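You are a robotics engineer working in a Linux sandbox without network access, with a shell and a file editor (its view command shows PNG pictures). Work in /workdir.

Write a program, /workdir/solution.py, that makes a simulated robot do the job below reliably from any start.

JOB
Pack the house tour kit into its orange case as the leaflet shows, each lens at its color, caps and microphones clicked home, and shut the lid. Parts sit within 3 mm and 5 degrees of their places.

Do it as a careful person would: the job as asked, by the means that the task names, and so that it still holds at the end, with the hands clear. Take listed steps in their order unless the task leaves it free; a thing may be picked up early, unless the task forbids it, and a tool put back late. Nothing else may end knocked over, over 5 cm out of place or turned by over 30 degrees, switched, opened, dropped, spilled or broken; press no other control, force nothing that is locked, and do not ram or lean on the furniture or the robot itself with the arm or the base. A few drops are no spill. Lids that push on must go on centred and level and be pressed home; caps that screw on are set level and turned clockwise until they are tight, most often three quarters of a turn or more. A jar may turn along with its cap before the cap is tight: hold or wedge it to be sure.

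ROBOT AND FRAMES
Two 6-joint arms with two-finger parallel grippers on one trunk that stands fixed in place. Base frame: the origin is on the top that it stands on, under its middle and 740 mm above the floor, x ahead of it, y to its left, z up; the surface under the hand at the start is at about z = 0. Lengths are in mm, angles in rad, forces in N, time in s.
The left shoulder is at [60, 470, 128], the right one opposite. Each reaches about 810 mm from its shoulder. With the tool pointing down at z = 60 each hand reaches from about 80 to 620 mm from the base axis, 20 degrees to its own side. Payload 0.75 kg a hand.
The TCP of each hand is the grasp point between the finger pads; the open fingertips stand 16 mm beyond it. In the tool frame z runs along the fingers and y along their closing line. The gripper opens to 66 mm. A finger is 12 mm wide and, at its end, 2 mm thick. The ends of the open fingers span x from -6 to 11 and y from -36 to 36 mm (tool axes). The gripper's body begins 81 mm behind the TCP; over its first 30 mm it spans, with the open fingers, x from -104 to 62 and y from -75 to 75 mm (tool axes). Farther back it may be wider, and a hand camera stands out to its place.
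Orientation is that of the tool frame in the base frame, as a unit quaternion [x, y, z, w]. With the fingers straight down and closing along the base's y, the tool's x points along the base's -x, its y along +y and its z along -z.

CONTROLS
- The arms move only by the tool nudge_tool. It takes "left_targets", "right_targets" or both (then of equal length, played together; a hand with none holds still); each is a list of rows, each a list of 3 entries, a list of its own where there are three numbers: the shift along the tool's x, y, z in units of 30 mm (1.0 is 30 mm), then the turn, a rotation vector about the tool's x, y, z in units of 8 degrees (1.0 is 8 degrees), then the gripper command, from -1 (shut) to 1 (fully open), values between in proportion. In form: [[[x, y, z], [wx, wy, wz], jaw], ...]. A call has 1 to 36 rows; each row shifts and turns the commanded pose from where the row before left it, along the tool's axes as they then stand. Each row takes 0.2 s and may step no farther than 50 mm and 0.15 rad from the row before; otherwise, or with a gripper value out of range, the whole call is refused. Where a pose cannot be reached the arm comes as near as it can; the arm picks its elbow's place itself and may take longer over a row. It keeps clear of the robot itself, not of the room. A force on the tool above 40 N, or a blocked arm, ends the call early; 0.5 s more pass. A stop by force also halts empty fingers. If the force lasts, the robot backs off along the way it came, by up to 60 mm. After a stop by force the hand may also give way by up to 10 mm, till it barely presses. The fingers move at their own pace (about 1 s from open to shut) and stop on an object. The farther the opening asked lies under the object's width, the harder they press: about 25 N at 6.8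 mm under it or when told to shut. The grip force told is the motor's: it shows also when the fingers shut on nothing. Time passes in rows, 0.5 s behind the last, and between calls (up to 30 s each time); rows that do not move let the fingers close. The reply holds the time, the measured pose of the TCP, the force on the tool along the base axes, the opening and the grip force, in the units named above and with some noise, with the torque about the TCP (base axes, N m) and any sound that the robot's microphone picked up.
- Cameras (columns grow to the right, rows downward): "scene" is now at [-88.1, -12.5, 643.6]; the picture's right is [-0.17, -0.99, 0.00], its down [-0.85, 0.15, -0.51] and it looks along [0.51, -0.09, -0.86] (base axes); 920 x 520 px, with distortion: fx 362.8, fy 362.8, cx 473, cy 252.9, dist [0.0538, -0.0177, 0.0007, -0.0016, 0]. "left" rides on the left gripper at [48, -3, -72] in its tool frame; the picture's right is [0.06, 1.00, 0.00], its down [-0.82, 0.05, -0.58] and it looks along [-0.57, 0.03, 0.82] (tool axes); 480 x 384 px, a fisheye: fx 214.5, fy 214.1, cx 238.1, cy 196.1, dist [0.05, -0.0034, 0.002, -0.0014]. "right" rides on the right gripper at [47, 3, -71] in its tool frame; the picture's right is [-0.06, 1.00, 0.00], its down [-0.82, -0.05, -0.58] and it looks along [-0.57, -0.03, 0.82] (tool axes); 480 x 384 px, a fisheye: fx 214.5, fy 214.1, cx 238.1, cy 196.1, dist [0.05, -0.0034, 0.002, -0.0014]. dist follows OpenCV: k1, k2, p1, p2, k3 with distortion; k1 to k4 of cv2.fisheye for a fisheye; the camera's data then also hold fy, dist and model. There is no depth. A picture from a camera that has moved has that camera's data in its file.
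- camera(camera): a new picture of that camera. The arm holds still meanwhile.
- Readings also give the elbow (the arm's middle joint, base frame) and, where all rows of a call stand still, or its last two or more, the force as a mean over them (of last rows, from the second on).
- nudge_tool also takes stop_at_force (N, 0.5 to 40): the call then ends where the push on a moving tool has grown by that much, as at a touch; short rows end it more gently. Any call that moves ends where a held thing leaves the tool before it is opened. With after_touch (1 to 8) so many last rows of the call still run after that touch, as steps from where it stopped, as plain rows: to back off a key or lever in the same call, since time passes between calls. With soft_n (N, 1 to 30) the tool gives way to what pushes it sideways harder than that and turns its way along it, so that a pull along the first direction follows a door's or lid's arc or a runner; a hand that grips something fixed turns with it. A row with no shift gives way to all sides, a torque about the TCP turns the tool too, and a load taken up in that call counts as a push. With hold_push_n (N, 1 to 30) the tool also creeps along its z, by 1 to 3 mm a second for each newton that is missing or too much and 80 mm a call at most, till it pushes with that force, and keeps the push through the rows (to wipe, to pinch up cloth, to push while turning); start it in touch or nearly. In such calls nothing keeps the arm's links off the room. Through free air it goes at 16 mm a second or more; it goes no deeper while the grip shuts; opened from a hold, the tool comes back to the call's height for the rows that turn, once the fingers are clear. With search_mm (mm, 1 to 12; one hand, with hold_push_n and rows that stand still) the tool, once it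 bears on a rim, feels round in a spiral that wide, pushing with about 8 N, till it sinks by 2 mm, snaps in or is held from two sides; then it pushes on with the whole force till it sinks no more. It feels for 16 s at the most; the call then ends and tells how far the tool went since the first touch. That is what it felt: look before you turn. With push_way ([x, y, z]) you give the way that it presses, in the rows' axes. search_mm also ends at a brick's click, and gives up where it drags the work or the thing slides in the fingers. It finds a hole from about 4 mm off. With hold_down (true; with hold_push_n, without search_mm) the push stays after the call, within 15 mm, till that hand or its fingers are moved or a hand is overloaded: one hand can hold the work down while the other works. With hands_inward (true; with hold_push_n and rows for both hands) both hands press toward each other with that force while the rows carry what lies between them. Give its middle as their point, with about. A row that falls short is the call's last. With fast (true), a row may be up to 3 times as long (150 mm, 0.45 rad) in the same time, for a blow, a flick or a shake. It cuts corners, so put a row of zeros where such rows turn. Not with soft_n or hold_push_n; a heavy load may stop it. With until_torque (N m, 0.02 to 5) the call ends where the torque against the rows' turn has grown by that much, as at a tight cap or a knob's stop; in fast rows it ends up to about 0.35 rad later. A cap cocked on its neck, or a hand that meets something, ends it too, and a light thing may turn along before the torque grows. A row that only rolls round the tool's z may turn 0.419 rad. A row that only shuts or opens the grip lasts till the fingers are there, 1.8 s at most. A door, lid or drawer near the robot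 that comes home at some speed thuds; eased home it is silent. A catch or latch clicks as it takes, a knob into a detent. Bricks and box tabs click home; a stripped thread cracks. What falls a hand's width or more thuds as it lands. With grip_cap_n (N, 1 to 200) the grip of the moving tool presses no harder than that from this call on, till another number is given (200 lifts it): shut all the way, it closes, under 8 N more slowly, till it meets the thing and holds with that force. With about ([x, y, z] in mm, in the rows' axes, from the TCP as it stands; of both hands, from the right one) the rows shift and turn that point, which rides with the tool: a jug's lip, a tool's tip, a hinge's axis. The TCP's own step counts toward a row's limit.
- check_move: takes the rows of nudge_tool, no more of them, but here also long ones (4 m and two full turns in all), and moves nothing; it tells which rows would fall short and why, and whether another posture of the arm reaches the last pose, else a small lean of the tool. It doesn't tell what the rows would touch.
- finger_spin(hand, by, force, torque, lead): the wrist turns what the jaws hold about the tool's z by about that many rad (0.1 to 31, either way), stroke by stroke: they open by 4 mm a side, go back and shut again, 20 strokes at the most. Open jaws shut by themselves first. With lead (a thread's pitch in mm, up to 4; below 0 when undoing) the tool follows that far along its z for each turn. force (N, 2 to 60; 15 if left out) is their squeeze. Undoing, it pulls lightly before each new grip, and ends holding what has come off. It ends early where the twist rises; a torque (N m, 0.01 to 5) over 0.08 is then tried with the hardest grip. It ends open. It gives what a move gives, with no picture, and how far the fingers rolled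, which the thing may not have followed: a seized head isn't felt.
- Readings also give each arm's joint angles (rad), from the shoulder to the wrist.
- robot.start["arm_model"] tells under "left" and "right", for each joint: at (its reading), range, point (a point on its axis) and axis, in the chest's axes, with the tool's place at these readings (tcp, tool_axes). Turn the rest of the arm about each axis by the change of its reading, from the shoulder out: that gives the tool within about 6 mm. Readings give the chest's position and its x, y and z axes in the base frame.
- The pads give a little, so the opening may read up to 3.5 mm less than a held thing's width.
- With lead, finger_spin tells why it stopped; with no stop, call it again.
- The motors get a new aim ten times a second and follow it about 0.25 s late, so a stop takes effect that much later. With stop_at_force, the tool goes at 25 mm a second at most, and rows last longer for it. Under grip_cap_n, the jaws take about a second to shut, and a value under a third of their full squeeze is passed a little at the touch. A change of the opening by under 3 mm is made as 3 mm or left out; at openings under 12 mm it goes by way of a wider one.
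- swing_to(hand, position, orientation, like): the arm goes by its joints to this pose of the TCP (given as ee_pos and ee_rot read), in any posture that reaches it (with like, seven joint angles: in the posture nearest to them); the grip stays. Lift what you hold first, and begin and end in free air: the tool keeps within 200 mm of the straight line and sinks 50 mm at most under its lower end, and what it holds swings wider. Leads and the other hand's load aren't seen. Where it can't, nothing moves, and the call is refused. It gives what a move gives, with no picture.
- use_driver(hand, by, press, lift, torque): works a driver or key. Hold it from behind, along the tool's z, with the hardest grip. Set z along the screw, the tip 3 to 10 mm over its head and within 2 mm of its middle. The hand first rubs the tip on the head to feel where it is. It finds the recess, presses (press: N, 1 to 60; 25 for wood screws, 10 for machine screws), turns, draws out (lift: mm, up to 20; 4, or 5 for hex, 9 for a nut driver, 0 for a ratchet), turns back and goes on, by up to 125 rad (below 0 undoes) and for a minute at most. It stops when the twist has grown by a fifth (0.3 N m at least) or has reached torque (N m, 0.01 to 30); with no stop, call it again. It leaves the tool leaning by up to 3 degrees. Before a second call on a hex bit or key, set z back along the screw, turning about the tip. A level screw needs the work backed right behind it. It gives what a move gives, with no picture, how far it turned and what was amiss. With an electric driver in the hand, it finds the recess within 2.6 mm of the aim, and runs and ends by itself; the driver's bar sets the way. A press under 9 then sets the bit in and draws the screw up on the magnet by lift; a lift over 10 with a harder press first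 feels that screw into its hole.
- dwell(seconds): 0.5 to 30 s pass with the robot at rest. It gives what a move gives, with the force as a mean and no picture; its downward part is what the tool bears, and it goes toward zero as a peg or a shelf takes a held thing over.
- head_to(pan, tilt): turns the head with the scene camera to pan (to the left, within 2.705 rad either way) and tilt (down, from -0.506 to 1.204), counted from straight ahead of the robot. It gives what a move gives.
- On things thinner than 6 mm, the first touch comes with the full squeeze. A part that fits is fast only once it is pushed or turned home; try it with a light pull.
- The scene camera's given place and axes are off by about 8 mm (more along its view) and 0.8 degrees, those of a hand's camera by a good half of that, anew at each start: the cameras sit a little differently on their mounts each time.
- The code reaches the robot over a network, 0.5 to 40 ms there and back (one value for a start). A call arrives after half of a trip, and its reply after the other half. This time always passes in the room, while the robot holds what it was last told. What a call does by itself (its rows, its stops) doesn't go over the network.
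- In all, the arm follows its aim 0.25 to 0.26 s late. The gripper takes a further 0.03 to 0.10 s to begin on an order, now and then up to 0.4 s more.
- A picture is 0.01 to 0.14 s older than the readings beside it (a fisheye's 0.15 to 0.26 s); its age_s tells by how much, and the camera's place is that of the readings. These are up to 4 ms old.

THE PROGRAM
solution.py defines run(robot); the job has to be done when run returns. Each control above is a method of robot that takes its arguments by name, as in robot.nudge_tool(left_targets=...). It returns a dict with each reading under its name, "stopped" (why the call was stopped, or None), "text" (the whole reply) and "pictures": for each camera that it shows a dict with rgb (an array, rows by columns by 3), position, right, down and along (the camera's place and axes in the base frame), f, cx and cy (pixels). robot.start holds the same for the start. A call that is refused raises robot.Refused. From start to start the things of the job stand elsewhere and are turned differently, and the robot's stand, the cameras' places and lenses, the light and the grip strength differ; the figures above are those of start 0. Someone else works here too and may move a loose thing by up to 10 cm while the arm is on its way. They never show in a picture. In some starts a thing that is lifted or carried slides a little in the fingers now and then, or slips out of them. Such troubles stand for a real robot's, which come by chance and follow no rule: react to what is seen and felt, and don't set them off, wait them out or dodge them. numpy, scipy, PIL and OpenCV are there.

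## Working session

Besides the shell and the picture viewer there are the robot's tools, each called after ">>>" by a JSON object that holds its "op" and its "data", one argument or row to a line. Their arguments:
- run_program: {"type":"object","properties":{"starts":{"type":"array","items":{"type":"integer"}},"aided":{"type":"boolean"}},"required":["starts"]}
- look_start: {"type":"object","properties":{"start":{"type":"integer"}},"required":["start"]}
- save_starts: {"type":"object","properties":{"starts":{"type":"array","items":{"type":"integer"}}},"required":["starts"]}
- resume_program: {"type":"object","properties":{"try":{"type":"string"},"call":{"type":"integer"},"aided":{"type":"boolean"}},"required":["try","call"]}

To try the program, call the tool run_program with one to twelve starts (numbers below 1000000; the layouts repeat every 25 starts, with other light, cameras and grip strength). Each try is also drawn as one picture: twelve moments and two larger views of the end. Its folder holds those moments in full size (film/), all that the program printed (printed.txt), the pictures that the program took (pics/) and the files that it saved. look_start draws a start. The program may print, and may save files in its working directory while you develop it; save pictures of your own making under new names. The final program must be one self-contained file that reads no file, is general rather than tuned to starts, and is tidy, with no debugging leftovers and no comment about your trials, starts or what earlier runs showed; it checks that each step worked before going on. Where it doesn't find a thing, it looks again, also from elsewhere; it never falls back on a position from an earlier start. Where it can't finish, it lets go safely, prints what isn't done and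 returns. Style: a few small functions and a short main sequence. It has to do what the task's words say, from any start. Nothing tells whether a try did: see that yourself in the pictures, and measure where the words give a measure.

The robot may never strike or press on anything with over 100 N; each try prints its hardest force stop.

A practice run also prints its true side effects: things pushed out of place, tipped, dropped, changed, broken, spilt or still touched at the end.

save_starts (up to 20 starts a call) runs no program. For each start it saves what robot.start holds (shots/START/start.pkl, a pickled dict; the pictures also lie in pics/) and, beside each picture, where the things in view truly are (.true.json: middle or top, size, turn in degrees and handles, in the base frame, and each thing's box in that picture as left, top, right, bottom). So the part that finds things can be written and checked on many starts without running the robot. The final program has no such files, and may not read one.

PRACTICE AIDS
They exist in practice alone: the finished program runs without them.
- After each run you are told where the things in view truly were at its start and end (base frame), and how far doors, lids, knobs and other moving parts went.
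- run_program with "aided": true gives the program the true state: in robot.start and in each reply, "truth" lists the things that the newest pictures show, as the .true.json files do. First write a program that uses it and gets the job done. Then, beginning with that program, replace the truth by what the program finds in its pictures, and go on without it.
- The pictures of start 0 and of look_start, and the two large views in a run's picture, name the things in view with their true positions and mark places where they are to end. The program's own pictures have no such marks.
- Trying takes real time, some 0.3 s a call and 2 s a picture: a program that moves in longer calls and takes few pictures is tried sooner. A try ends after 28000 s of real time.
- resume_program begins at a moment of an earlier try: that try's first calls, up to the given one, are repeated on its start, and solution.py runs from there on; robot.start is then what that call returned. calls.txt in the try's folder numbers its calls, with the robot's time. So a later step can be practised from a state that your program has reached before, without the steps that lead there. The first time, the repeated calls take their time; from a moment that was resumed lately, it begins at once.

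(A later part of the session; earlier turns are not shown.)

```bash
cd /workdir && cat src/50_arm* src/55_room* src/60_calibration*
```

```text
# ---------------------------------------------------------------- the arms

JOINT_LOW = np.array([-0.85, -1.7, 0.45, -2.9, 0.35, -2.95])
JOINT_HIGH = np.array([1.33, 1.17, 3.02, 2.9, 2.12, 2.95])
PARKED = np.array([-0.1, -0.45, 1.75, 0.0, 1.8, 0.0])
FRICTION_LAG = np.array([3, 14, 5, 3, 2, 3]) * 1e-3
USUAL_SAG = np.array([0, -8, -14, 0, 2, 0]) * 1e-3
DOWN = turn(Y, 180 * DEG)               # fingers down, the hand's camera toward -x
OPEN = 66.0
FINGER_EDGES = np.array([[(8.6, 0.5, 16.6), (-1.2, -0.1, 15.1)],        # y counts from the pad
                         [(-1.2, -0.1, 15.1), (-25.3, 6.73, -50.0)],
                         [(8.6, 0.5, 16.6), (18.03, 22.06, -32.0)]])
FINGER_HULL = np.array([(8.6, 0.5, 16.6), (-1.2, -0.1, 15.1), (-40, 11, -90), (-30, 80, -80),
                        (22, 31, -52), (22, 70, -60)])


def arm_frames(sign, joints):
    """Frames at the shoulder, the elbow and the TCP; sign is 1 for the right arm, else -1."""
    waist, shoulder, elbow, roll, pitch, spin = np.moveaxis(joints, -1, 0)
    upper = shift(60, -470 * sign, 127.8) @ turn(Z, sign * waist) @ turn(Y, shoulder)
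    fore = upper @ shift(59.6, 0, 300) @ turn(Y, elbow)
    wrist = fore @ shift(z=300) @ turn(Z, sign * roll) @ turn(Y, pitch) @ turn(Z, sign * spin)
    return upper, fore, wrist @ shift(z=199.7)


def arm_joints(sign, tool):
    """The joint angles that put the TCP at a pose (or a stack of poses); NaN out of reach."""
    x, y, z = np.moveaxis(origin(tool) - 199.7 * tool[..., :3, Z] - (60, -470 * sign, 127.8), -1, 0)
    upper, kink, radius = np.hypot(59.6, 300), np.arctan2(59.6, 300), np.hypot(x, y)
    cosine = (radius ** 2 + z ** 2 - upper ** 2 - 300 ** 2) / (2 * upper * 300)
    bend = np.arccos(np.where(abs(cosine) <= 1, cosine, np.nan))
    shoulder = np.arctan2(radius, z) - np.arctan2(300 * np.sin(bend), upper + 300 * np.cos(bend)) - kink
    waist, elbow = np.arctan2(y, x), bend + kink
    hand = turn(Y, -shoulder - elbow) @ turn(Z, -waist) @ tool
    return np.stack([sign * waist, shoulder, elbow, sign * np.arctan2(hand[..., Y, Z], hand[..., X, Z]),
                     np.arccos(hand[..., Z, Z].clip(-1, 1)),
                     sign * np.arctan2(hand[..., Z, Y], -hand[..., Z, X])], -1)


def effort(joints, others):
    """Roughly how far (mm) the hand travels between postures."""
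    return length((others - joints) * (400, 400, 300, 250, 250, 200))


def finger_points(points, opening):
    """Points given for one finger, from its pad, on both fingers in the tool frame."""
    one = points + (0, opening / 2, 0)
    return np.stack([one, one * (1, -1, 1)])


class Arm:
    """One arm, moved by its joints. Its joint angles are the readings plus calibrated offsets."""

    def __init__(self, robot, side):
        self.robot, self.side, self.sign = robot, side, 1 if side == "right" else -1
        self.offsets = np.zeros(6)
        self.mount = (shift(47, 2.8 * self.sign, -71.3) @ turn(Z, 3.45 * DEG * self.sign)
                      @ turn(Y, -35 * DEG) @ turn(Z, 90 * DEG))
        self.read(robot.start)
        self.aim = self.readings.copy()                     # where the motors are told to go
        self.sag = USUAL_SAG.copy()                         # aim minus reading, apart from friction
        self.unloaded = self.force                          # the force that is read in free air
        self.jaw = OPEN
        self.shunned = []                                   # postures in which something went wrong
        self.clicks = 0                                     # how many were heard while it moved
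        self.held = None                                    # the part in the hand
        self.held_width = OPEN                              # the opening when it was gripped
        self.hold = None                                    # its pose in the tool frame

    def read(self, reply):
        """Take in a reply; the TCP's reading is the finer one and trims those of the joints."""
        angles, place = np.delete(reply[self.side + "_joint angles"], 2), reply[self.side + "_ee_pos"]
        trim = solve(lambda trim: (origin(arm_frames(self.sign, angles + trim)[2]) - place) / 0.1,
                     np.full(6, 7e-4), outlier=np.inf, rounds=1)
        self.readings = angles + trim
        self.opening = reply[self.side + "_grip_width"]
        self.force = reply[self.side + "_wrist_force"][Z]

    @property
    def joints(self):
        return self.readings + self.offsets

    @property
    def tool(self):
        return arm_frames(self.sign, self.joints)[2]

    def slack(self, joints):
        """How far each joint is from the ends of its range."""
        return np.minimum(joints - self.offsets - JOINT_LOW, JOINT_HIGH - joints + self.offsets)

    def joints_for(self, tool):
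        """Joint angles for a pose (or a stack of poses) of the TCP; NaN beyond the joints' range."""
        joints = arm_joints(self.sign, tool)
        return np.where((self.slack(joints) > 0).all(-1, keepdims=True), joints, np.nan)

    def rows_to(self, aim, pace):
        """Rows for nudge_tool that take the aim straight through joint space, pace mm at a time."""
        for count in itertools.count(1):
            tools = arm_frames(self.sign, np.linspace(self.aim, aim, count + 1))[2]
            steps = untwist(inverse(tools[:-1]) @ tools[1:])
            if length(steps[:, :3]).max() <= pace and length(steps[:, 3:]).max() < 0.145:
                break
        self.aim = aim
        jaw = 2 * self.jaw / OPEN - 1
        return [[(step[:3] / 30).tolist(), (step[3:] / (8 * DEG)).tolist(), jaw] for step in steps]

    def send(self, rows):
        for first in range(0, len(rows), 36):
            reply = self.robot.nudge_tool(**{self.side + "_targets": rows[first:first + 36]})
            self.read(reply)
            self.clicks += "snap" in reply["text"] or "click" in reply["text"]
            if 'heard' in reply['text']: say('HEARD', extra(reply['text']))  #DBG
            if reply["stopped"]:
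                self.aim = self.readings.copy()
                raise Setback(f"the {self.side} arm was stopped: {reply['stopped']}")
            if "out of reach" in reply["text"]:
                self.aim = self.readings + self.sag
                say('REACH', extra(reply['text']), self.readings * 57.3)  #DBG
                raise Setback(f"the {self.side} arm fell short")

    def follow(self, path, pace=45.0, rest=2):
        """Go through the joint angles of the path, aiming ahead by what friction and weight hold back."""
        last, aims = self.readings, [self.aim]
        for goal in np.asarray(path) - self.offsets:
            lead = self.sag + np.sign(goal - last) * (abs(goal - last) > 0.003) * FRICTION_LAG
            aims += [last + lead] * bool((abs(last + lead - aims[-1]) > 0.008).any()) + [goal + lead]
            last = goal
        way = effort(aims[-2], aims[-1])
        easing = [aims[-1] + (aims[-2] - aims[-1]) * left / way for left in (10, 4, 1.4) if left < 0.8 * way]
        aims = aims[1:-1] + easing + aims[-1:] * (1 + rest)
        self.send([row for aim in aims for row in self.rows_to(aim, pace)])
        self.sag += 0.5 * (last - self.readings).clip(-0.015, 0.015)
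        self.unloaded = self.force

    def reset_aim(self):
        """Tell the motors outright to go to the aim, so that it is known exactly again."""
        tool = arm_frames(self.sign, self.aim)[2]
        self.read(self.robot.swing_to(hand=self.side, position=origin(tool).tolist(),
                                      orientation=Rotation.from_matrix(tool[:3, :3]).as_quat().tolist(),
                                      like=np.insert(self.aim, 2, 0).tolist()))

    def slide(self, goal):
        """Take the TCP straight to a pose near by."""
        six = untwist(inverse(self.tool) @ goal)
        count = 1 + int(length(six[:3]) / 20 + length(six[3:]) / 0.1)
        path = arm_joints(self.sign, self.tool @ twist(np.linspace(six / count, six, count)))
        if np.isnan(path).any() or abs(np.diff(np.vstack([self.joints, path]), axis=0)).max() > 1:
            raise Setback(f"the {self.side} arm cannot go straight on")
        self.follow(path, 20.0, rest=1)

    def rise(self, height):
        """Lift the hand straight up; where it cannot reach, the shoulder does the rest."""
        count, path = 1 + int(height / 15), [self.joints]
        for joints in self.joints_for(shift(z=np.linspace(height / count, height, count)) @ self.tool):
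            reached = abs(joints - path[-1]).max() < 0.5
            path.append(joints if reached else path[-1] - (0, height / count / 500, 0, 0, 0, 0))
        self.follow(path[1:], 20.0, rest=1)

    def home_in(self, goal, point, within):
        """Come down on a pose in short strokes, until a point of the tool frame is within mm of its place."""
        stroke = arm_joints(self.sign, np.array([shift(z=15) @ goal, goal]))
        if np.isnan(stroke).any():
            raise Setback(f"the {self.side} arm cannot reach")
        for _ in range(7):
            self.follow(stroke, 12.0, rest=0)
            miss = (apply(self.tool, point[None]) - apply(goal, point[None]))[0]
            say('   home', miss)  #DBG
            if length(miss[:2]) < within and abs(miss[Z]) < 3:
                break
            within *= 1.1
        if length(miss) > 8:
            raise Setback(f"the {self.side} arm does not get to its goal")

    def sink(self, height, force, step=2.5):
        """Lower the TCP step by step to a height; stop where it bears with the force, or at a click."""
        start, lead, ordered, clicks = self.tool, self.aim - self.joints, 0.0, self.clicks
        while self.tool[Z, 3] > height + 0.8:
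            ordered += np.clip(self.tool[Z, 3] - height, 1.2, step)
            joints = arm_joints(self.sign, shift(z=-ordered) @ start)
            if np.isnan(joints).any():
                raise Setback(f"the {self.side} arm cannot reach")
            self.send(self.rows_to(joints + lead, 10))
            say('   sink', round(ordered, 1), origin(self.tool) - origin(start), round(self.force - self.unloaded, 1), extra(self.robot.last['text']))  #DBG
            held_back = ordered - start[Z, 3] + self.tool[Z, 3]
            if self.force - self.unloaded > force or held_back > 8 + force or self.clicks > clicks:
                break

    def grip(self, opening):
        """Move the fingers; gives the opening at which they come to rest."""
        self.jaw = float(np.clip(opening, 0, OPEN))
        for _ in range(4):
            before = self.opening
            self.send(self.rows_to(self.aim, 1))
            if abs(self.opening - self.jaw) < 1.5 or abs(self.opening - before) < 0.4:
                break
        return self.opening

    def look(self):
        """A picture of the hand's camera, blind where the fingers are."""
        shot = self.robot.camera(camera=self.side)["pictures"][self.side]
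        picture = Picture(shot, self.tool @ self.mount)
        picture.fingers = np.zeros_like(picture.blind)
        for hull in finger_points(FINGER_HULL, self.opening):
            lines = np.linspace(hull[:, None], hull[None], 12).reshape(-1, 3)
            pixels = picture.project(apply(self.tool, lines)).astype(np.int32)
            cv2.fillConvexPoly(picture.fingers, cv2.convexHull(pixels), 1)
        picture.fingers[340:] = 1
        picture.blind |= cv2.dilate(picture.fingers, np.ones((7, 7), np.uint8))
        return picture
# ---------------------------------------------------------------- keeping clear

def finger_balls():
    balls = []
    for back in (1, 4, 8, 13, 19, 26, 35, 46, 60, 75):
        radius = 1.2 + 0.2 * back
        for x in np.linspace(-2.2 - 0.37 * back + radius, 9.6 + 0.2 * back - radius, 3 if back < 15 else 2):
            balls.append((x, 1.2 + 0.27 * back, 16.5 - back, radius))
    return np.array(balls)


# Balls (x, y, z, radius) round the robot's links, each in its link's frame.
FINGER = finger_balls()
UPPER_ARM, FOREARM = grid([0], [0], (190, 245, 300), [50]), grid([0], [0], np.arange(0, 251, 50), [45])
HAND = np.vstack([balls_in((-33, -79, -113), (33, 79, -79), 17), balls_in((-108, -23, -127), (-20, 23, -79), 23),
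                  [(47, 0, -82, 22), (0, 0, -130, 48), (0, 0, -165, 48), (0, 0, -200, 48)]])
LEAST_GAPS = np.r_[np.full(len(UPPER_ARM) + len(FOREARM), 12),
                   (0.08 * length(np.vstack([HAND, FINGER, FINGER])[:, :3] - PINCH)).clip(1, 8), 24]


def hand_balls(tool, opening):
    """The frames and the balls of the hand and of its two fingers."""
    return [(tool, HAND), (tool @ shift(y=opening / 2), FINGER), (tool @ shift(y=-opening / 2), FINGER * (1, -1, 1, 1))]


def held_balls(arm):
    """Balls along the edges of the part in an arm's hand, in the tool frame."""
    points = np.vstack([solid.edges[::5, :3] for solid in arm.held.shape.solids])
    return np.c_[apply(arm.hold, points), np.ones(len(points))]


class Obstacles:
    """The solids of some bodies as rounded boxes, and the table at its height."""

    def __init__(self, bodies, table=0.0):
        self.table = table
        solids = [(body.pose @ solid.middle, solid) for body in bodies for solid in body.shape.solids]
        self.frames = inverse(np.array([middle for middle, _ in solids]))
        self.radii = np.array([solid.radius for _, solid in solids])
        self.halves = np.array([solid.half for _, solid in solids]) - np.outer(self.radii, (1, 1, 0))

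    def distances(self, points, chosen=slice(None)):
        beyond = np.maximum(abs(apply(self.frames[chosen], points)) - self.halves[chosen, None], 0)
        sideways = np.maximum(np.hypot(beyond[..., X], beyond[..., Y]) - self.radii[chosen, None], 0)
        return np.hypot(sideways, beyond[..., Z])

    def gaps(self, frames, balls):
        """How far each ball stays clear (up to 50 mm) with its frame at each of the poses."""
        middle = balls[:, :3].mean(0, keepdims=True)
        extent = (length(balls[:, :3] - middle) + balls[:, 3]).max()
        centres = apply(frames, balls[:, :3])
        nearest = centres[..., Z] - self.table
        for solid, near in enumerate(self.distances(apply(frames, middle)[:, 0]) < extent + 50):
            if near.any():
                distances = self.distances(centres[near].reshape(-1, 3), [solid])
                nearest[near] = np.minimum(nearest[near], distances.reshape(-1, len(balls)))
        return np.minimum(nearest - balls[:, 3], 50)

    def arm_gaps(self, arm, joints, opening, laden=False):
        """How far each ball of an arm, and of its load if laden, stays clear in each of the postures."""
        upper, fore, tool = arm_frames(arm.sign, joints)
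        groups = [(upper, UPPER_ARM), (fore, FOREARM), *hand_balls(tool, opening)] + ([(tool, held_balls(arm))] if laden else [])
        return np.column_stack([*(self.gaps(*group) for group in groups), 3 * guard_gaps(arm, joints, opening)])

    def room(self, arm, joints, openings):
        """For each posture, how many times over the arm keeps its least gaps; 0 out of reach."""
        reached, room = ~np.isnan(joints).any(1), np.zeros(len(joints))
        if reached.any():
            room[reached] = (self.arm_gaps(arm, joints[reached], openings[reached]) / LEAST_GAPS).min(1).clip(0, 3)
        return room


MAST = Body("mast", Shape(Prism(circle(92), 0, 47, None), Prism(circle(66), 47, 92, None),
                          Prism(circle(40), 0, 500, None, frame=shift(z=60) @ turn(Y, -17 * DEG))), np.eye(4))
ARM_FOOT = Shape(Prism(circle(206), 0, 18, None), Prism(circle(140), 0, 150, None),
                 Prism(rectangle(130, 100, -130), 0, 70, None))
FIXED = [MAST, *(Body("arm's foot", ARM_FOOT, shift(60, y)) for y in (-470, 470))]
PARKED_ARM = Shape(Prism(rectangle(520, 170, 100), 230, 560, None))
# The zones round the robot's own body that its controller keeps the hand out of, going by the readings.
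BODY_GUARD = Obstacles([Body("guard", Shape(
    *(Prism(circle(224, 64, y), -50, 86, None) for y in (-470, 470)),
    *(Prism(circle(138, 60, y), -50, 105, None) for y in (-470, 470)), Prism(circle(112), -50, 52, None),
    Prism(circle(78, -2), 0, 500, None, frame=shift(z=60) @ turn(Y, -17 * DEG))), np.eye(4))], -np.inf)
UPPER_ARM_GUARD = Obstacles([Body("guard", Shape(Prism(rectangle(74, 102, -3), -20, 330, None)), np.eye(4))], -np.inf)


def guard_gaps(arm, joints, opening):
    """How far the hand stays clear of the controller's zones in each of the postures."""
    upper, _, tool = arm_frames(arm.sign, joints - arm.offsets)
    return np.min([zones.gaps(*group).min(1) for zones, hand in ((BODY_GUARD, tool), (UPPER_ARM_GUARD, inverse(upper) @ tool))
                   for group in hand_balls(hand, opening)], 0)


def waypoints(arm, joints):
    """Postures above this one, and drawn back from it, that a way round things may lead through."""
    tool = arm_frames(arm.sign, joints)[2]
    lifted = arm.joints_for(shift(z=np.array([20, 45, 80, 130, 190])) @ tool)
    drawn_back = [np.r_[joints[0], posture, joints[5]] for posture in
                  ((0.2, 1.45, 0, 1.4), (0.0, 1.3, 0, 1.75), (-0.2, 1.9, 0, 1.4), PARKED[1:5])]
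    halfway = [(joints + posture) / 2 for posture in drawn_back]
    raised = joints - grid((0, 0.3), (0.2, 0.45, 0.75), [0], [0], [0], [0])
    raised = raised[(raised - arm.offsets > JOINT_LOW).all(1)]
    return [joints, *lifted[~np.isnan(lifted).any(1)], *raised, *halfway, *drawn_back]


def find_way(arm, goal, obstacles, margin):
    """Joint angles that lead to the goal margin clear of the obstacles; less near the ends, or where it must be."""
    start, laden = arm.joints, arm.held is not None
    at_ends = obstacles.arm_gaps(arm, np.array([start, goal]), arm.opening, laden)
    narrowest = {}

    def is_clear(one, other):
        key = one.tobytes() + other.tobytes()
        if key not in narrowest:
            postures = np.linspace(one, other, 2 + int(effort(one, other) / 14))
            tips = origin(arm_frames(arm.sign, np.vstack([postures, start, goal]))[2])
            away = length(tips[:-2, None] - tips[-2:])[..., None]
            gaps = obstacles.arm_gaps(arm, postures, arm.opening, laden)
            narrowest[key] = gaps[gaps < (0.7 * at_ends - 1 + 0.12 * away).min(1)].min(initial=np.inf)
        return narrowest[key] >= margin

    def step_out(joints):
        steps = shift(*grid((-35, 0, 35), (-35, 0, 35), (35, 0)).T) @ arm_frames(arm.sign, joints)[2]
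        postures = np.vstack([arm.joints_for(steps), joints + 0.15 * (PARKED - joints) * (0, 1, 1, 1, 1, 0)])
        postures = postures[~np.isnan(postures).any(1)]
        crowding = np.exp(-obstacles.arm_gaps(arm, postures, arm.opening, laden) / 12).sum(1)
        return next((posture for posture in postures[crowding.argsort()] if is_clear(joints, posture)), joints)

    for margin in (margin, 14, 8):
        outward, inward = [start], [goal]
        for _ in range(5):
            first, last = outward[-1], inward[0]
            pairs = itertools.product(waypoints(arm, first), waypoints(arm, last))
            for one, other in sorted(pairs, key=lambda p: effort(first, p[0]) + effort(*p) + effort(p[1], last)):
                if is_clear(first, one) and is_clear(other, last) and is_clear(one, other):
                    way = [*outward, one, other, *inward]
                    return [posture for posture, after in zip(way[1:], way[2:]) if (posture != after).any()] + [goal]
            outward, inward = [*outward, step_out(first)], [step_out(last), *inward]
        say('narrow way', margin)  #DBG
    raise Setback(f"no free way for the {arm.side} arm")


def leaning_hands(leans, step=30):
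    """Orientations of the tool: every spin about its own axis, at these leans (degrees) to every side."""
    lean, side, spin = grid(leans, range(0, 360, step), range(0, 360, step)).T * DEG
    distinct = (lean > 0) | (side == 0)
    return (turn(Z, side) @ turn(Y, lean) @ turn(Z, spin) @ DOWN)[distinct]


def lean_of(tool):
    return np.arccos(-tool[..., Z, Z].clip(-1, 1))
# ---------------------------------------------------------------- calibration

ANY_WAY = (20, 20, 15, 0.08, 0.08, 0.08)


def finger_outline(opening):
    edges = np.vstack([edge_samples(*ends, np.zeros(3), np.zeros(3), spacing=1.5) for ends in FINGER_EDGES])
    points = finger_points(edges[:, :3], opening).reshape(-1, 3)
    return points, np.vstack([edges[:, 3:6], edges[:, 3:6] * (1, -1, 1)])


class FingerView:
    """A hand camera's picture as evidence of where the camera sits on the hand."""

    def __init__(self, picture, opening):
        self.picture = picture
        self.points, self.along = finger_outline(opening)

    def seen_from(self, mount):
        """The fingers' edge points and directions, placed as the picture would see them."""
        placed = self.picture.pose @ inverse(mount)
        return apply(placed, self.points), rotate(placed, self.along)

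    def match(self, mount, reach):
        self.found, self.normal, self.strength = self.picture.nearest_edges(*self.seen_from(mount), reach)
        return self

    def gaps(self, mount):
        pixels = self.picture.project(self.seen_from(mount)[0])
        return dot(pixels - self.found, self.normal) * np.minimum(self.strength / 8, 1)


def fit_mount(views, mount):
    """The camera's pose on the hand that puts the fingers where the views show them."""
    shifts = grid(np.arange(-10, 11), np.arange(-10, 11), np.arange(-18, 19, 2))
    mounts = mount @ shift(*shifts.T)
    contrast = sum(view.picture.contrast(*(each[:, ::5] for each in view.seen_from(mounts)), masked=False)
                   for view in views)
    six = np.r_[shifts[contrast.argmax()], 0, 0, 0]
    for reach in (4, 3, 2, 2):
        for view in views:
            view.match(mount @ twist(six), reach)
        six = solve(lambda six: np.concatenate([view.gaps(mount @ twist(six)) for view in views]),
                    (5, 5, 8, 0.006, 0.006, 0.006), six, 0.5)
    return mount @ twist(six)


def see_foam(picture, case_pose, blockers):
    """The case's pose according to a picture of its foam, and how well the picture bears it out."""
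    pivot, steps = case_pose @ shift(z=FOAM), np.arange(-30, 31, 4)
    twists = grid(steps, steps, (-20, -10, 0, 10, 20), [0], [0], np.arange(-7.5, 8, 2.5) * DEG)
    guess = search_edges(picture, FOAM_TOP, case_pose, pivot, twists, blockers)
    return fit_edges(picture, FOAM_TOP, case_pose, pivot, ANY_WAY, blockers, guess, (6, 5, 4, 3, 3, 2, 2))


def adjust(arms, case, sightings):
    """Fit the joints' offsets, the cameras' mounts and the case's pose to the sightings.

    A sighting is an arm, its readings, the case's pose in the camera's frame and a FingerView.
    """
    def unpack(values):
        mounts = [arm.mount @ twist(six) for arm, six in zip(arms, values[12:24].reshape(2, 6))]
        return values[:12].reshape(2, 6), mounts, case.pose @ shift(*values[24:26]) @ turn(Z, values[26])

    def misfit(values):
        offsets, mounts, case_pose = unpack(values)
        gaps = []
        for arm, readings, seen, fingers in sightings:
            i = arms.index(arm)
            camera = arm_frames(arm.sign, readings + offsets[i])[2] @ mounts[i]
            gaps += [untwist(inverse(case_pose) @ camera @ seen) / (0.4, 0.4, 0.6, 0.003, 0.003, 0.002),
                     fingers.gaps(mounts[i]) / 1.5]
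        return np.concatenate(gaps)

    spread = np.r_[[0.015, 0.015, 0.015, 0.05, 0.05, 0.05] * 2, [1, 1, 1, 0.006, 0.006, 0.006] * 2, 20, 20, 0.05]
    values = np.r_[arms[0].offsets, arms[1].offsets, np.zeros(15)]
    for outlier in (np.inf, 3.0):
        values = solve(misfit, spread, values, outlier, 3)
    worst = abs(misfit(values)).max()
    offsets, mounts, case.pose = unpack(values)
    for arm, own_offsets, mount in zip(arms, offsets, mounts):
        arm.offsets, arm.mount = own_offsets, mount
    return worst
```

```bash
cd /workdir && cat src/70_bench* src/75_planning*
```

```text
# ---------------------------------------------------------------- the bench: what is where

TABLE = grid(np.arange(-60, 631, 30), np.arange(-540, 541, 30), [12])
WALL_BEHIND_LEAFLET = 200.0


class Bench:
    """The robot, and all that is known of the things round it."""

    def __init__(self, robot):
        self.robot = robot
        self.arms = [Arm(robot, "left"), Arm(robot, "right")]
        self.case, self.leaflet, self.wall = Body("case", CASE), Body("leaflet", LEAFLET), Body("wall", WALL)
        self.lid_angle = LID_OPEN
        self.loose, self.filled = [], []        # the parts on the table, and the places that hold theirs
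        self.lost = None                        # a part that got away, at its last known pose
        self.scene_camera = None                # its pose, once that is corrected
        self.doubt = np.ones(len(TABLE))        # how likely a part was overlooked at each spot
        self.letdowns, self.eyes = [], []       # since the last grip: sightings that led nowhere, and viewpoints

    @property
    def lid(self):
        return Body("lid", LID, lid_pose(self.case.pose, self.lid_angle))

    @property
    def clicks(self):
        return sum(arm.clicks for arm in self.arms)

    @property
    def empty(self):
        return [place for place in PLACES if place not in self.filled]

    @property
    def packed(self):
        return [Body(place.kind.name, place.kind.shape, self.case.pose @ seat_of(place)) for place in self.filled]

    @property
    def filled_foam(self):
        """The shape of the foam with the parts in it; their edges count for less than the foam's."""
        parts = [prism.placed(seat_of(place)) for place in self.filled for prism in place.kind.shape.prisms]
        for prism in parts:
            prism.edges[:, 3:6] *= 0.5
        return Shape(*FOAM_TOP.prisms, FOAM_BLOCK, *parts)

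    def imagined(self, case_pose, lid_angle):
        """The bench as it would be with the case, or its lid, elsewhere."""
        other = copy.copy(self)
        other.case, other.lid_angle = Body("case", CASE, case_pose), lid_angle
        return other

    def bodies(self, without=()):
        stand = Body("stand", LEAFLET_STAND, self.leaflet.pose)
        things = [*FIXED, self.case, self.lid, self.leaflet, stand, self.wall, *self.packed, *self.loose]
        return [thing for thing in things if thing not in without]

    def obstacles(self, arm, without=()):
        other = Body("other arm", PARKED_ARM, shift(60, 470 * arm.sign))
        return Obstacles([*self.bodies(without), other])

    def park(self, arm):
        if effort(arm.joints, PARKED) > 90:
            arm.follow(find_way(arm, PARKED, self.obstacles(arm), 35))

    def travel(self, arm, goal, margin=25):
        """Take a hand to a posture, with the other arm out of the way."""
        if np.isnan(goal).any():
            raise Setback(f"the {arm.side} arm cannot reach")
        self.park(self.arms[arm is self.arms[0]])
        arm.follow(find_way(arm, goal, self.obstacles(arm), margin))

    def overview(self):
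        """A picture of the whole table, with both arms out of the way."""
        for arm in self.arms:
            self.park(arm)
        return Picture(self.robot.camera(camera="scene")["pictures"]["scene"], self.scene_camera)

    def viewpoints(self, arm, point, distances, leans, margin, cost):
        """Costs and postures, cheapest first, in which the hand's camera has a free view of a point."""
        tools = shift(*point) @ leaning_hands(leans)[:, None] @ shift(-25, 0, -np.array(distances, float))
        tools = tools.reshape(-1, 4, 4)
        joints = arm.joints_for(tools)
        costs = cost(tools, joints)
        obstacles = self.obstacles(arm)
        screens = [*FIXED, self.lid, self.leaflet] + [self.case] * int(point[Z] < FOAM - 5)
        for i in np.argsort(costs)[:np.isfinite(costs).sum()]:
            eye = origin(tools[i] @ arm.mount)
            if (not any(body.hides(np.array([point]), eye, 9)[0] for body in screens)
                    and obstacles.arm_gaps(arm, joints[[i]], OPEN).min() >= margin):
                yield costs[i], joints[i]

    def merit(self, part):
        """The quality of a sighting, less something for each time that one like it led nowhere."""
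        return part.quality - 0.15 * sum(other.kind is part.kind and length(other.centre - part.centre) < 25
                                         for other in self.letdowns)

    def take_stock(self, picture, sought=None, doubted=None):
        """Bring the loose parts up to date with a picture; gives which spots of the table it shows.

        Vague sightings, and the doubted one, yield to what matches better.
        """
        fixtures = self.bodies(self.loose)
        colours, around = Colours(picture, fixtures), grid((-3, 0, 3), (-3, 0, 3), [0])[None]
        self.loose = [part for part in self.loose if colours.bare(part.centre + around)[0].mean() < 0.7]
        for part in self.loose:
            if not part.checked and part is not doubted and length(part.centre - picture.eye) < 320:
                quality, pose = colours.refine(part.shape, part.pose, 20, 1.5, 0)
                part.pose = pose if quality > 0.8 else part.pose
        rivals = [part for part in self.loose if part.vague or part is doubted]
        self.loose = [part for part in self.loose if part not in rivals]
        missing, solid = collections.Counter(place.kind for place in self.empty), Obstacles(fixtures)
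        rivals += [part for part in find_parts(picture, self.bodies(), list(missing), sought)
                   if solid.distances(part.centre[None]).min() > part.kind.size.min() / 2 - 4]
        missing.subtract(part.kind for part in self.loose)
        known = len(self.loose)  #DBG
        for part in sorted(rivals, key=lambda part: -self.merit(part) - 0.002 * part.kind.size.max()):
            if (missing[part.kind] > 0 or not part.vague) and not any(map(part.overlaps, self.loose)):
                self.loose.append(part)
                missing[part.kind] -= 1
        say('stock', known, [(p.name, round(float(p.quality), 2), true_err(p)) for p in self.loose[known:]])  #DBG
        return colours.sample(TABLE[None])[1][0] > 0.5


# ---------------------------------------------------------------- getting to know the bench

def see_leaflet(bench, picture):
    bench.leaflet.pose = find_leaflet(picture, [*FIXED, bench.case, bench.lid])
    bench.wall.pose = shift(bench.leaflet.pose[X, 3] + WALL_BEHIND_LEAFLET) @ turn(Z, -90 * DEG)
    say('leaflet', origin(bench.leaflet.pose))  #DBG


def see_fixtures(bench):
    """Park the arms, and find the case, the leaflet and the wall; gives the picture that shows them."""
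    for arm in bench.arms:
        arm.follow([arm.joints - (0, 0.35, 0, 0, 0, 0), PARKED], rest=0)
        arm.reset_aim()
    for pan, tilt in ((0.0, 1.05), (0.15, 0.95), (-0.15, 0.95)):
        bench.robot.head_to(pan=pan, tilt=tilt)
        picture = bench.overview()
        quality, bench.case.pose = find_case(picture)
        say('case', quality, origin(bench.case.pose))  #DBG
        if quality > 0.5:
            see_leaflet(bench, picture)
            return picture
    raise Setback("the open case is nowhere to be seen")


def foam_view(bench, arm, visited, sure):
    """A posture with a view of the foam, unlike those visited; a cautious one unless the arm is sure."""
    def cost(tools, joints):
        if not visited:
            return lean_of(tools) * 300 + effort(arm.joints, joints) / 5
        novelty = np.min([length((joints - old) * (6, 4, 4, 2, 2, 1)) for old in visited], 0)
        return effort(arm.joints, joints) / 400 - novelty

    for x in np.roll((0, -50, 50), -len(visited)):
        spot = origin(bench.case.pose @ shift(x, -10, FOAM))
        for _, joints in bench.viewpoints(arm, spot, (90, 140, 190) if sure else (170, 210), (0, 15, 30, 45),
                                          30 if sure else 45, cost):
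            return joints
    raise Setback(f"the {arm.side} hand has no view of the case")


def calibrate(bench):
    """Look at the foam from several sides with each hand, and calibrate the arms by it."""
    sightings = []
    for arm in bench.arms:
        visited, good = [], 0
        while good < 6 and len(visited) < 10:
            visited.append(foam_view(bench, arm, visited, good > 1))
            bench.travel(arm, visited[-1], 30 if good > 1 else 45)
            picture = arm.look()
            if not good:
                arm.mount = fit_mount([FingerView(picture, arm.opening)], arm.mount)
                picture = arm.look()
            pose, share = see_foam(picture, bench.case.pose, [bench.lid])
            if share > 0.7:
                good += 1
                sightings.append((arm, arm.readings, inverse(picture.pose) @ pose,
                                  FingerView(picture, arm.opening).match(arm.mount, 3)))
                worst = adjust(bench.arms, bench.case, sightings)
                say(arm.side, round(share, 2), round(worst, 1), np.round(arm.offsets / DEG, 2))  #DBG
                if worst > 15:
                    raise Setback("the views of the case disagree")
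        if good < 4:
            raise Setback(f"the {arm.side} hand's camera does not show the case")


def get_ready(bench):
    """Find everything on the table, and calibrate the arms and the scene camera."""
    picture = see_fixtures(bench)
    seen = bench.case.pose
    calibrate(bench)
    seen, _ = fit_edges(picture, FOAM_TOP, bench.case.pose, picture.pose, (8, 8, 10, 0.014, 0.014, 0.014),
                        [bench.lid], seen, (3, 2, 2))
    bench.scene_camera = picture.pose = bench.case.pose @ inverse(seen) @ picture.pose
    see_leaflet(bench, picture)
    bench.doubt = 1 - 0.9 * bench.take_stock(picture)


def survey(bench, sought):
    """Look over the whole table again, for things that have moved."""
    picture = bench.overview()
    quality, pose = find_case(picture)
    say('survey', quality, untwist(inverse(bench.case.pose) @ pose) * (1, 1, 1, 57, 57, 57))  #DBG
    if bench.lid_angle and quality > 0.5 and corner_shift(CASE, pose, bench.case.pose) > 12:
        bench.case.pose = pose
    bench.doubt = np.maximum(bench.doubt, 0.3 - 0.2 * bench.take_stock(picture, sought))


def look_at(bench, spot, facing):
    """A picture of a spot from close by and from a fresh side, onto faces with this normal; None without a view."""
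    choices = []
    for arm in bench.arms:
        def cost(tools, joints):
            eyes = origin(tools @ arm.mount)
            aslant = np.maximum(0.45 - abs(unit(eyes - spot) @ facing), 0)
            return (effort(arm.joints, joints) / 4 + 150 * lean_of(tools) + 2 * length(origin(tools) - spot)
                    + 1500 * aslant + 20 * np.maximum(85 - tools[:, Z, 3], 0)
                    + sum(300 * (length(eyes - eye) < 80) for eye in bench.eyes))

        views = bench.viewpoints(arm, spot, (85, 125, 180, 250), (0, 20, 40, 60), 22, cost)
        choices += [(*view, arm) for view in itertools.islice(views, 1)]
    if choices:
        _, joints, arm = min(choices, key=lambda choice: choice[0])
        bench.eyes.append(origin(arm_frames(arm.sign, joints)[2] @ arm.mount))
        arm.grip(OPEN)
        bench.travel(arm, joints)
        return arm.look()


def inspect(bench, sighting, sought):
    """Look at a part that was sighted: at what it really is, where it lies and which way it faces."""
    spot, facing = sighting.centre, np.eye(3)[Z] if sighting.kind.round else sighting.pose[:3, Y]
    before, picture = copy.copy(sighting), look_at(bench, spot, facing)
    if picture:
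        sighting.quality, sighting.pose = locate(picture, sighting, bench.bodies([sighting]))
        bench.take_stock(picture, sought, sighting)
        for part in [part for part in bench.loose if not part.checked and length(part.centre - spot) < 35]:
            if part is not sighting:
                part.quality, part.pose = locate(picture, part, bench.bodies([part]))
            part.checked = part.kind.round or abs(part.pose[:3, Y] @ facing) > 0.7
            say('inspected', part.name, round(part.quality, 2), true_err(part))  #DBG
            if part.quality < 0.55:
                bench.loose.remove(part)
    else:
        say('no view of', sighting.name, spot)  #DBG
        sighting.checked = True
    if not picture or not any(part.kind is before.kind and length(part.centre - spot) < 35 for part in bench.loose):
        bench.letdowns.append(before)


def least_known(bench):
    """The spot of the table where a part is most likely to have been overlooked, and whether that is likely."""
    doubt = bench.doubt * (Obstacles(bench.bodies()).distances(TABLE).min(0) > 10)
    doubt = (length(TABLE[:, None] - TABLE) < 70) @ doubt * (doubt > 0)
    return TABLE[doubt.argmax()], doubt.max() > 2.5


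def search(bench, spot, sought):
    bench.doubt[length(TABLE - spot) < 35] = 0
    picture = look_at(bench, spot, np.eye(3)[Z])
    say('search', spot, bool(picture))  #DBG
    if picture:
        bench.doubt[bench.take_stock(picture, sought) & (length(TABLE - spot) < 150)] = 0


def find(bench, kind):
    """A loose part of a kind, seen from close by; looks again, and from elsewhere, until one is found."""
    surveyed = False
    for _ in range(50):
        part = max((part for part in bench.loose if part.kind is kind), default=None,
                   key=lambda part: bench.merit(part) + 0.2 * part.checked)
        spot, likely = least_known(bench)
        unchecked = [part for part in bench.loose if not part.checked]
        if part and (bench.merit(part) > 0.55 or (surveyed and not likely)):
            if part.checked:
                return part
            inspect(bench, part, kind)
        elif not surveyed:
            survey(bench, kind)
            surveyed = True
        elif unchecked and not likely:
            inspect(bench, min(unchecked, key=lambda part: part.quality), kind)
        else:
            search(bench, spot, kind)
    raise Failure(f"no {kind.name} is to be found")
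# ---------------------------------------------------------------- choosing grips

HOVER = 40.0                            # height above a grip from which the hand looks and comes down
SPREAD = 12.0                           # how much wider than a part the fingers open
# The grip is the tool's pose in the part's frame. The target is the part's pose on the table or,
# if the move packs it, in its seat.
Move = collections.namedtuple("Move", "arm part width opening grip hover target packs")


def tool_costs(bench, arm, tools, openings, heights, without=()):
    """What it costs to have the tool at these heights above each pose; inf where it cannot be."""
    obstacles, openings = bench.obstacles(arm, without), np.broadcast_to(openings, len(tools))
    joints, room = arm.joints_for(tools), np.full(len(tools), 3.0)
    slack = arm.slack(joints).clip(None, 0.2)
    for height in heights:
        free = room > 0.25
        raised = arm.joints_for(shift(z=height) @ tools[free])
        room[free] = np.minimum(room[free], obstacles.room(arm, raised, openings[free]))
        slack[free] = np.minimum(slack[free], arm.slack(raised))
    costs = lean_of(tools) ** 2 * 3 + 3 / room.clip(0.25) + 8 * (1 - room).clip(0) + abs(joints[:, 5]) / 10
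    costs += (10 * (0.2 - slack) + 200 * (0.05 - slack).clip(0)).sum(1)
    costs += sum(3 * (effort(joints, posture) < 90) for posture in arm.shunned)
    return np.where((room > 0.25) & ~np.isnan(costs), costs, np.inf)


def grip_costs(bench, part, poses, heights):
    """For the part at each pose: what each arm's each grip costs, and with which spin.

    Both results are arrays of poses by arms by grips.
    """
    kind = part.kind
    tools = poses[:, None, None] @ kind.spins[:, None] @ kind.grips
    fitting = (abs(tools[..., Z, Y]) < 0.2) & (lean_of(tools) < 62 * DEG) & (kind.awkwardness < 5)
    openings = np.broadcast_to(np.minimum(kind.widths + SPREAD, OPEN), fitting.shape)
    itself = Obstacles([Body(kind.name, kind.shape, np.eye(4))], -np.inf)
    for height in (0, 9, 18):
        hand = hand_balls(((inverse(poses) @ shift(z=height))[:, None, None] @ tools)[fitting], openings[fitting])
        fitting[fitting] = np.min([itself.gaps(*group).min(1) for group in hand], 0) > 2
    costs = np.full((2,) + fitting.shape, np.inf)
    for arm, cost in zip(bench.arms, costs):
        cost[fitting] = tool_costs(bench, arm, tools[fitting], openings[fitting], heights, [part])
    return costs.min(2).swapaxes(0, 1), costs.argmin(2).swapaxes(0, 1)


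def free_spots(bench, part, count):
    """Free spots on the table where a part can be put down: so many for each arm, and for both."""
    spots = grid(np.arange(50, 560, 20), np.arange(-460, 461, 20), [10])
    obstacles, radius = Obstacles(bench.bodies([part])), part.kind.size.max() / 2
    gaps = np.minimum(obstacles.distances(spots).min(0), obstacles.distances(spots + (0, 0, 130)).min(0) - 50)
    unseen = (length(spots[:, None] - TABLE[bench.doubt > 0.5]) < 50).any(1)
    askew = np.maximum(0.45 * (470 - abs(spots[:, Y])) + 60 - spots[:, X], 0)
    drawbacks = 6 * np.maximum(radius + 60 - gaps, 0) + 1000 * (gaps < radius + 15) + 300 * unseen + 3 * askew
    left, right = (length(spots - (60, y, 10)) + 200 * bench.lid.hides(spots + (0, 0, 70), np.array([60, y, 250]), 35)
                   for y in (470, -470))
    chosen = []
    for wish in (abs(left - 340) + abs(spots[:, Y] - 300), abs(right - 340) + abs(spots[:, Y] + 300),
                 3 * np.maximum(left, right)):
        costs = drawbacks + wish
        for _ in range(count):
            chosen.append(spots[costs.argmin()])
            costs[length(spots - chosen[-1]) < 70] = np.inf
    return np.array(chosen)[:, :2]


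def table_stops(bench, part, count):
    """Poses in which a part can be put down, and how unsteady it would be in each."""
    kind = part.kind
    rests = np.vstack([turn(Z, np.arange(0, 1 if kind.stands_round(rest) else 360, 45) * DEG) @ rest
                       for rest in kind.rests])
    stops = (shift(*free_spots(bench, part, count).T)[:, None] @ rests).reshape(-1, 4, 4)
    rolls = kind.round & (abs(stops[:, Z, Z]) < 0.9)
    return stops, (apply(stops, kind.middle[None])[:, 0, Z] / kind.size.min()) ** 2 / 2 + 6 * rolls


def picking_costs(bench, part):
    return grip_costs(bench, part, part.pose[None], (0, HOVER))


def placing_costs(bench, part, place):
    seat = bench.case.pose @ seat_of(place, 4)
    return grip_costs(bench, part, seat[None], (0, place.depth, place.depth + 26))


def fetching_move(bench, part):
    """A move that only gets a part out of a tight spot; the fingers meet it askew and turn it as they shut."""
    kind, middle = part.kind, apply(part.pose, part.kind.middle[None])[0]
    pinch = shift(*middle[:2], max(2 * middle[Z] - 12, 6))
    tools = pinch @ leaning_hands((0, 10, 20, 30, 40, 45, 50, 55, 60), 15) @ inverse(AT_PINCH)
    across = abs(rotate(inverse(part.pose), tools[:, :3, Y])) * (kind.size < 60)
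    if kind.round:
        across[:, X] = length(across[:, :2])
    skews, widths = np.arccos(across.max(1).clip(0.6, 1)), kind.size[across.argmax(1)]
    openings = np.minimum(widths / np.cos(skews) + 16 * np.tan(skews) + SPREAD, OPEN)
    upright = np.flatnonzero((skews < 46 * DEG) & (abs(tools[:, Z, Y]) < 0.5))
    costs = np.array([tool_costs(bench, arm, tools[upright], openings[upright], (0, 13, 26)) for arm in bench.arms])
    costs += (8 * skews + 12 * abs(tools[:, Z, Y]) + widths / 20)[upright]
    which, best = np.unravel_index(costs.argmin(), costs.shape)
    arm, best = bench.arms[which], upright[best]
    grip = inverse(part.pose) @ tools[best]
    stops = shift(*free_spots(bench, part, 2).T)[:, None] @ turn(Z, np.arange(0, 360, 30) * DEG)
    stops = stops.reshape(-1, 4, 4) @ shift(*-middle[:2]) @ part.pose
    onward = tool_costs(bench, arm, stops @ grip, openings[best], (0, HOVER), [part])
    if np.isinf(costs.min() + onward.min()):
        raise Setback(f"no hand can get at the {part.name}")
    return Move(arm, part, widths[best], openings[best], grip, 26.0, stops[onward.argmin()], False)


def next_move(bench, part, place):
    """The first move of the cheapest way to pack a part, by way of the table where that is needed."""
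    kind = part.kind
    (here, here_spins), (onward, spins) = picking_costs(bench, part), placing_costs(bench, part, place)
    if np.isinf(onward.min()):
        raise Setback(f"no hand can reach the place of the {part.name}")
    if np.isinf(here.min()):
        return fetching_move(bench, part)
    poses, total = seat_of(place)[None], here + 2 * onward + kind.awkwardness
    for count, bearable in ((1, 14), (3, 24), (8, 45)):
        if total.min() < bearable:
            break
        stops, unsteadiness = table_stops(bench, part, count)
        at_stops, stop_spins = grip_costs(bench, part, stops, (0, HOVER))
        at_stops += 2 + unsteadiness[:, None, None]
        cheapest = 2 * onward[0]
        for _ in range(3):
            from_stops = at_stops + (at_stops + cheapest + kind.awkwardness).min((1, 2), keepdims=True)
            cheapest = np.minimum(cheapest, from_stops.min(0))
        total = np.vstack([total, here + from_stops + kind.awkwardness])
        poses, spins = np.vstack([poses, stops]), np.vstack([spins, stop_spins])
    if np.isinf(total.min()):
        return fetching_move(bench, part)
    target, arm, grip = np.unravel_index(total.argmin(), total.shape)
    spin, width = kind.spins[here_spins[0, arm, grip]], kind.widths[grip]
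    pose = poses[target] @ kind.spins[spins[target, arm, grip]] @ inverse(spin)
    return Move(bench.arms[arm], part, width, width + SPREAD, spin @ kind.grips[grip], HOVER, pose, target == 0)
```

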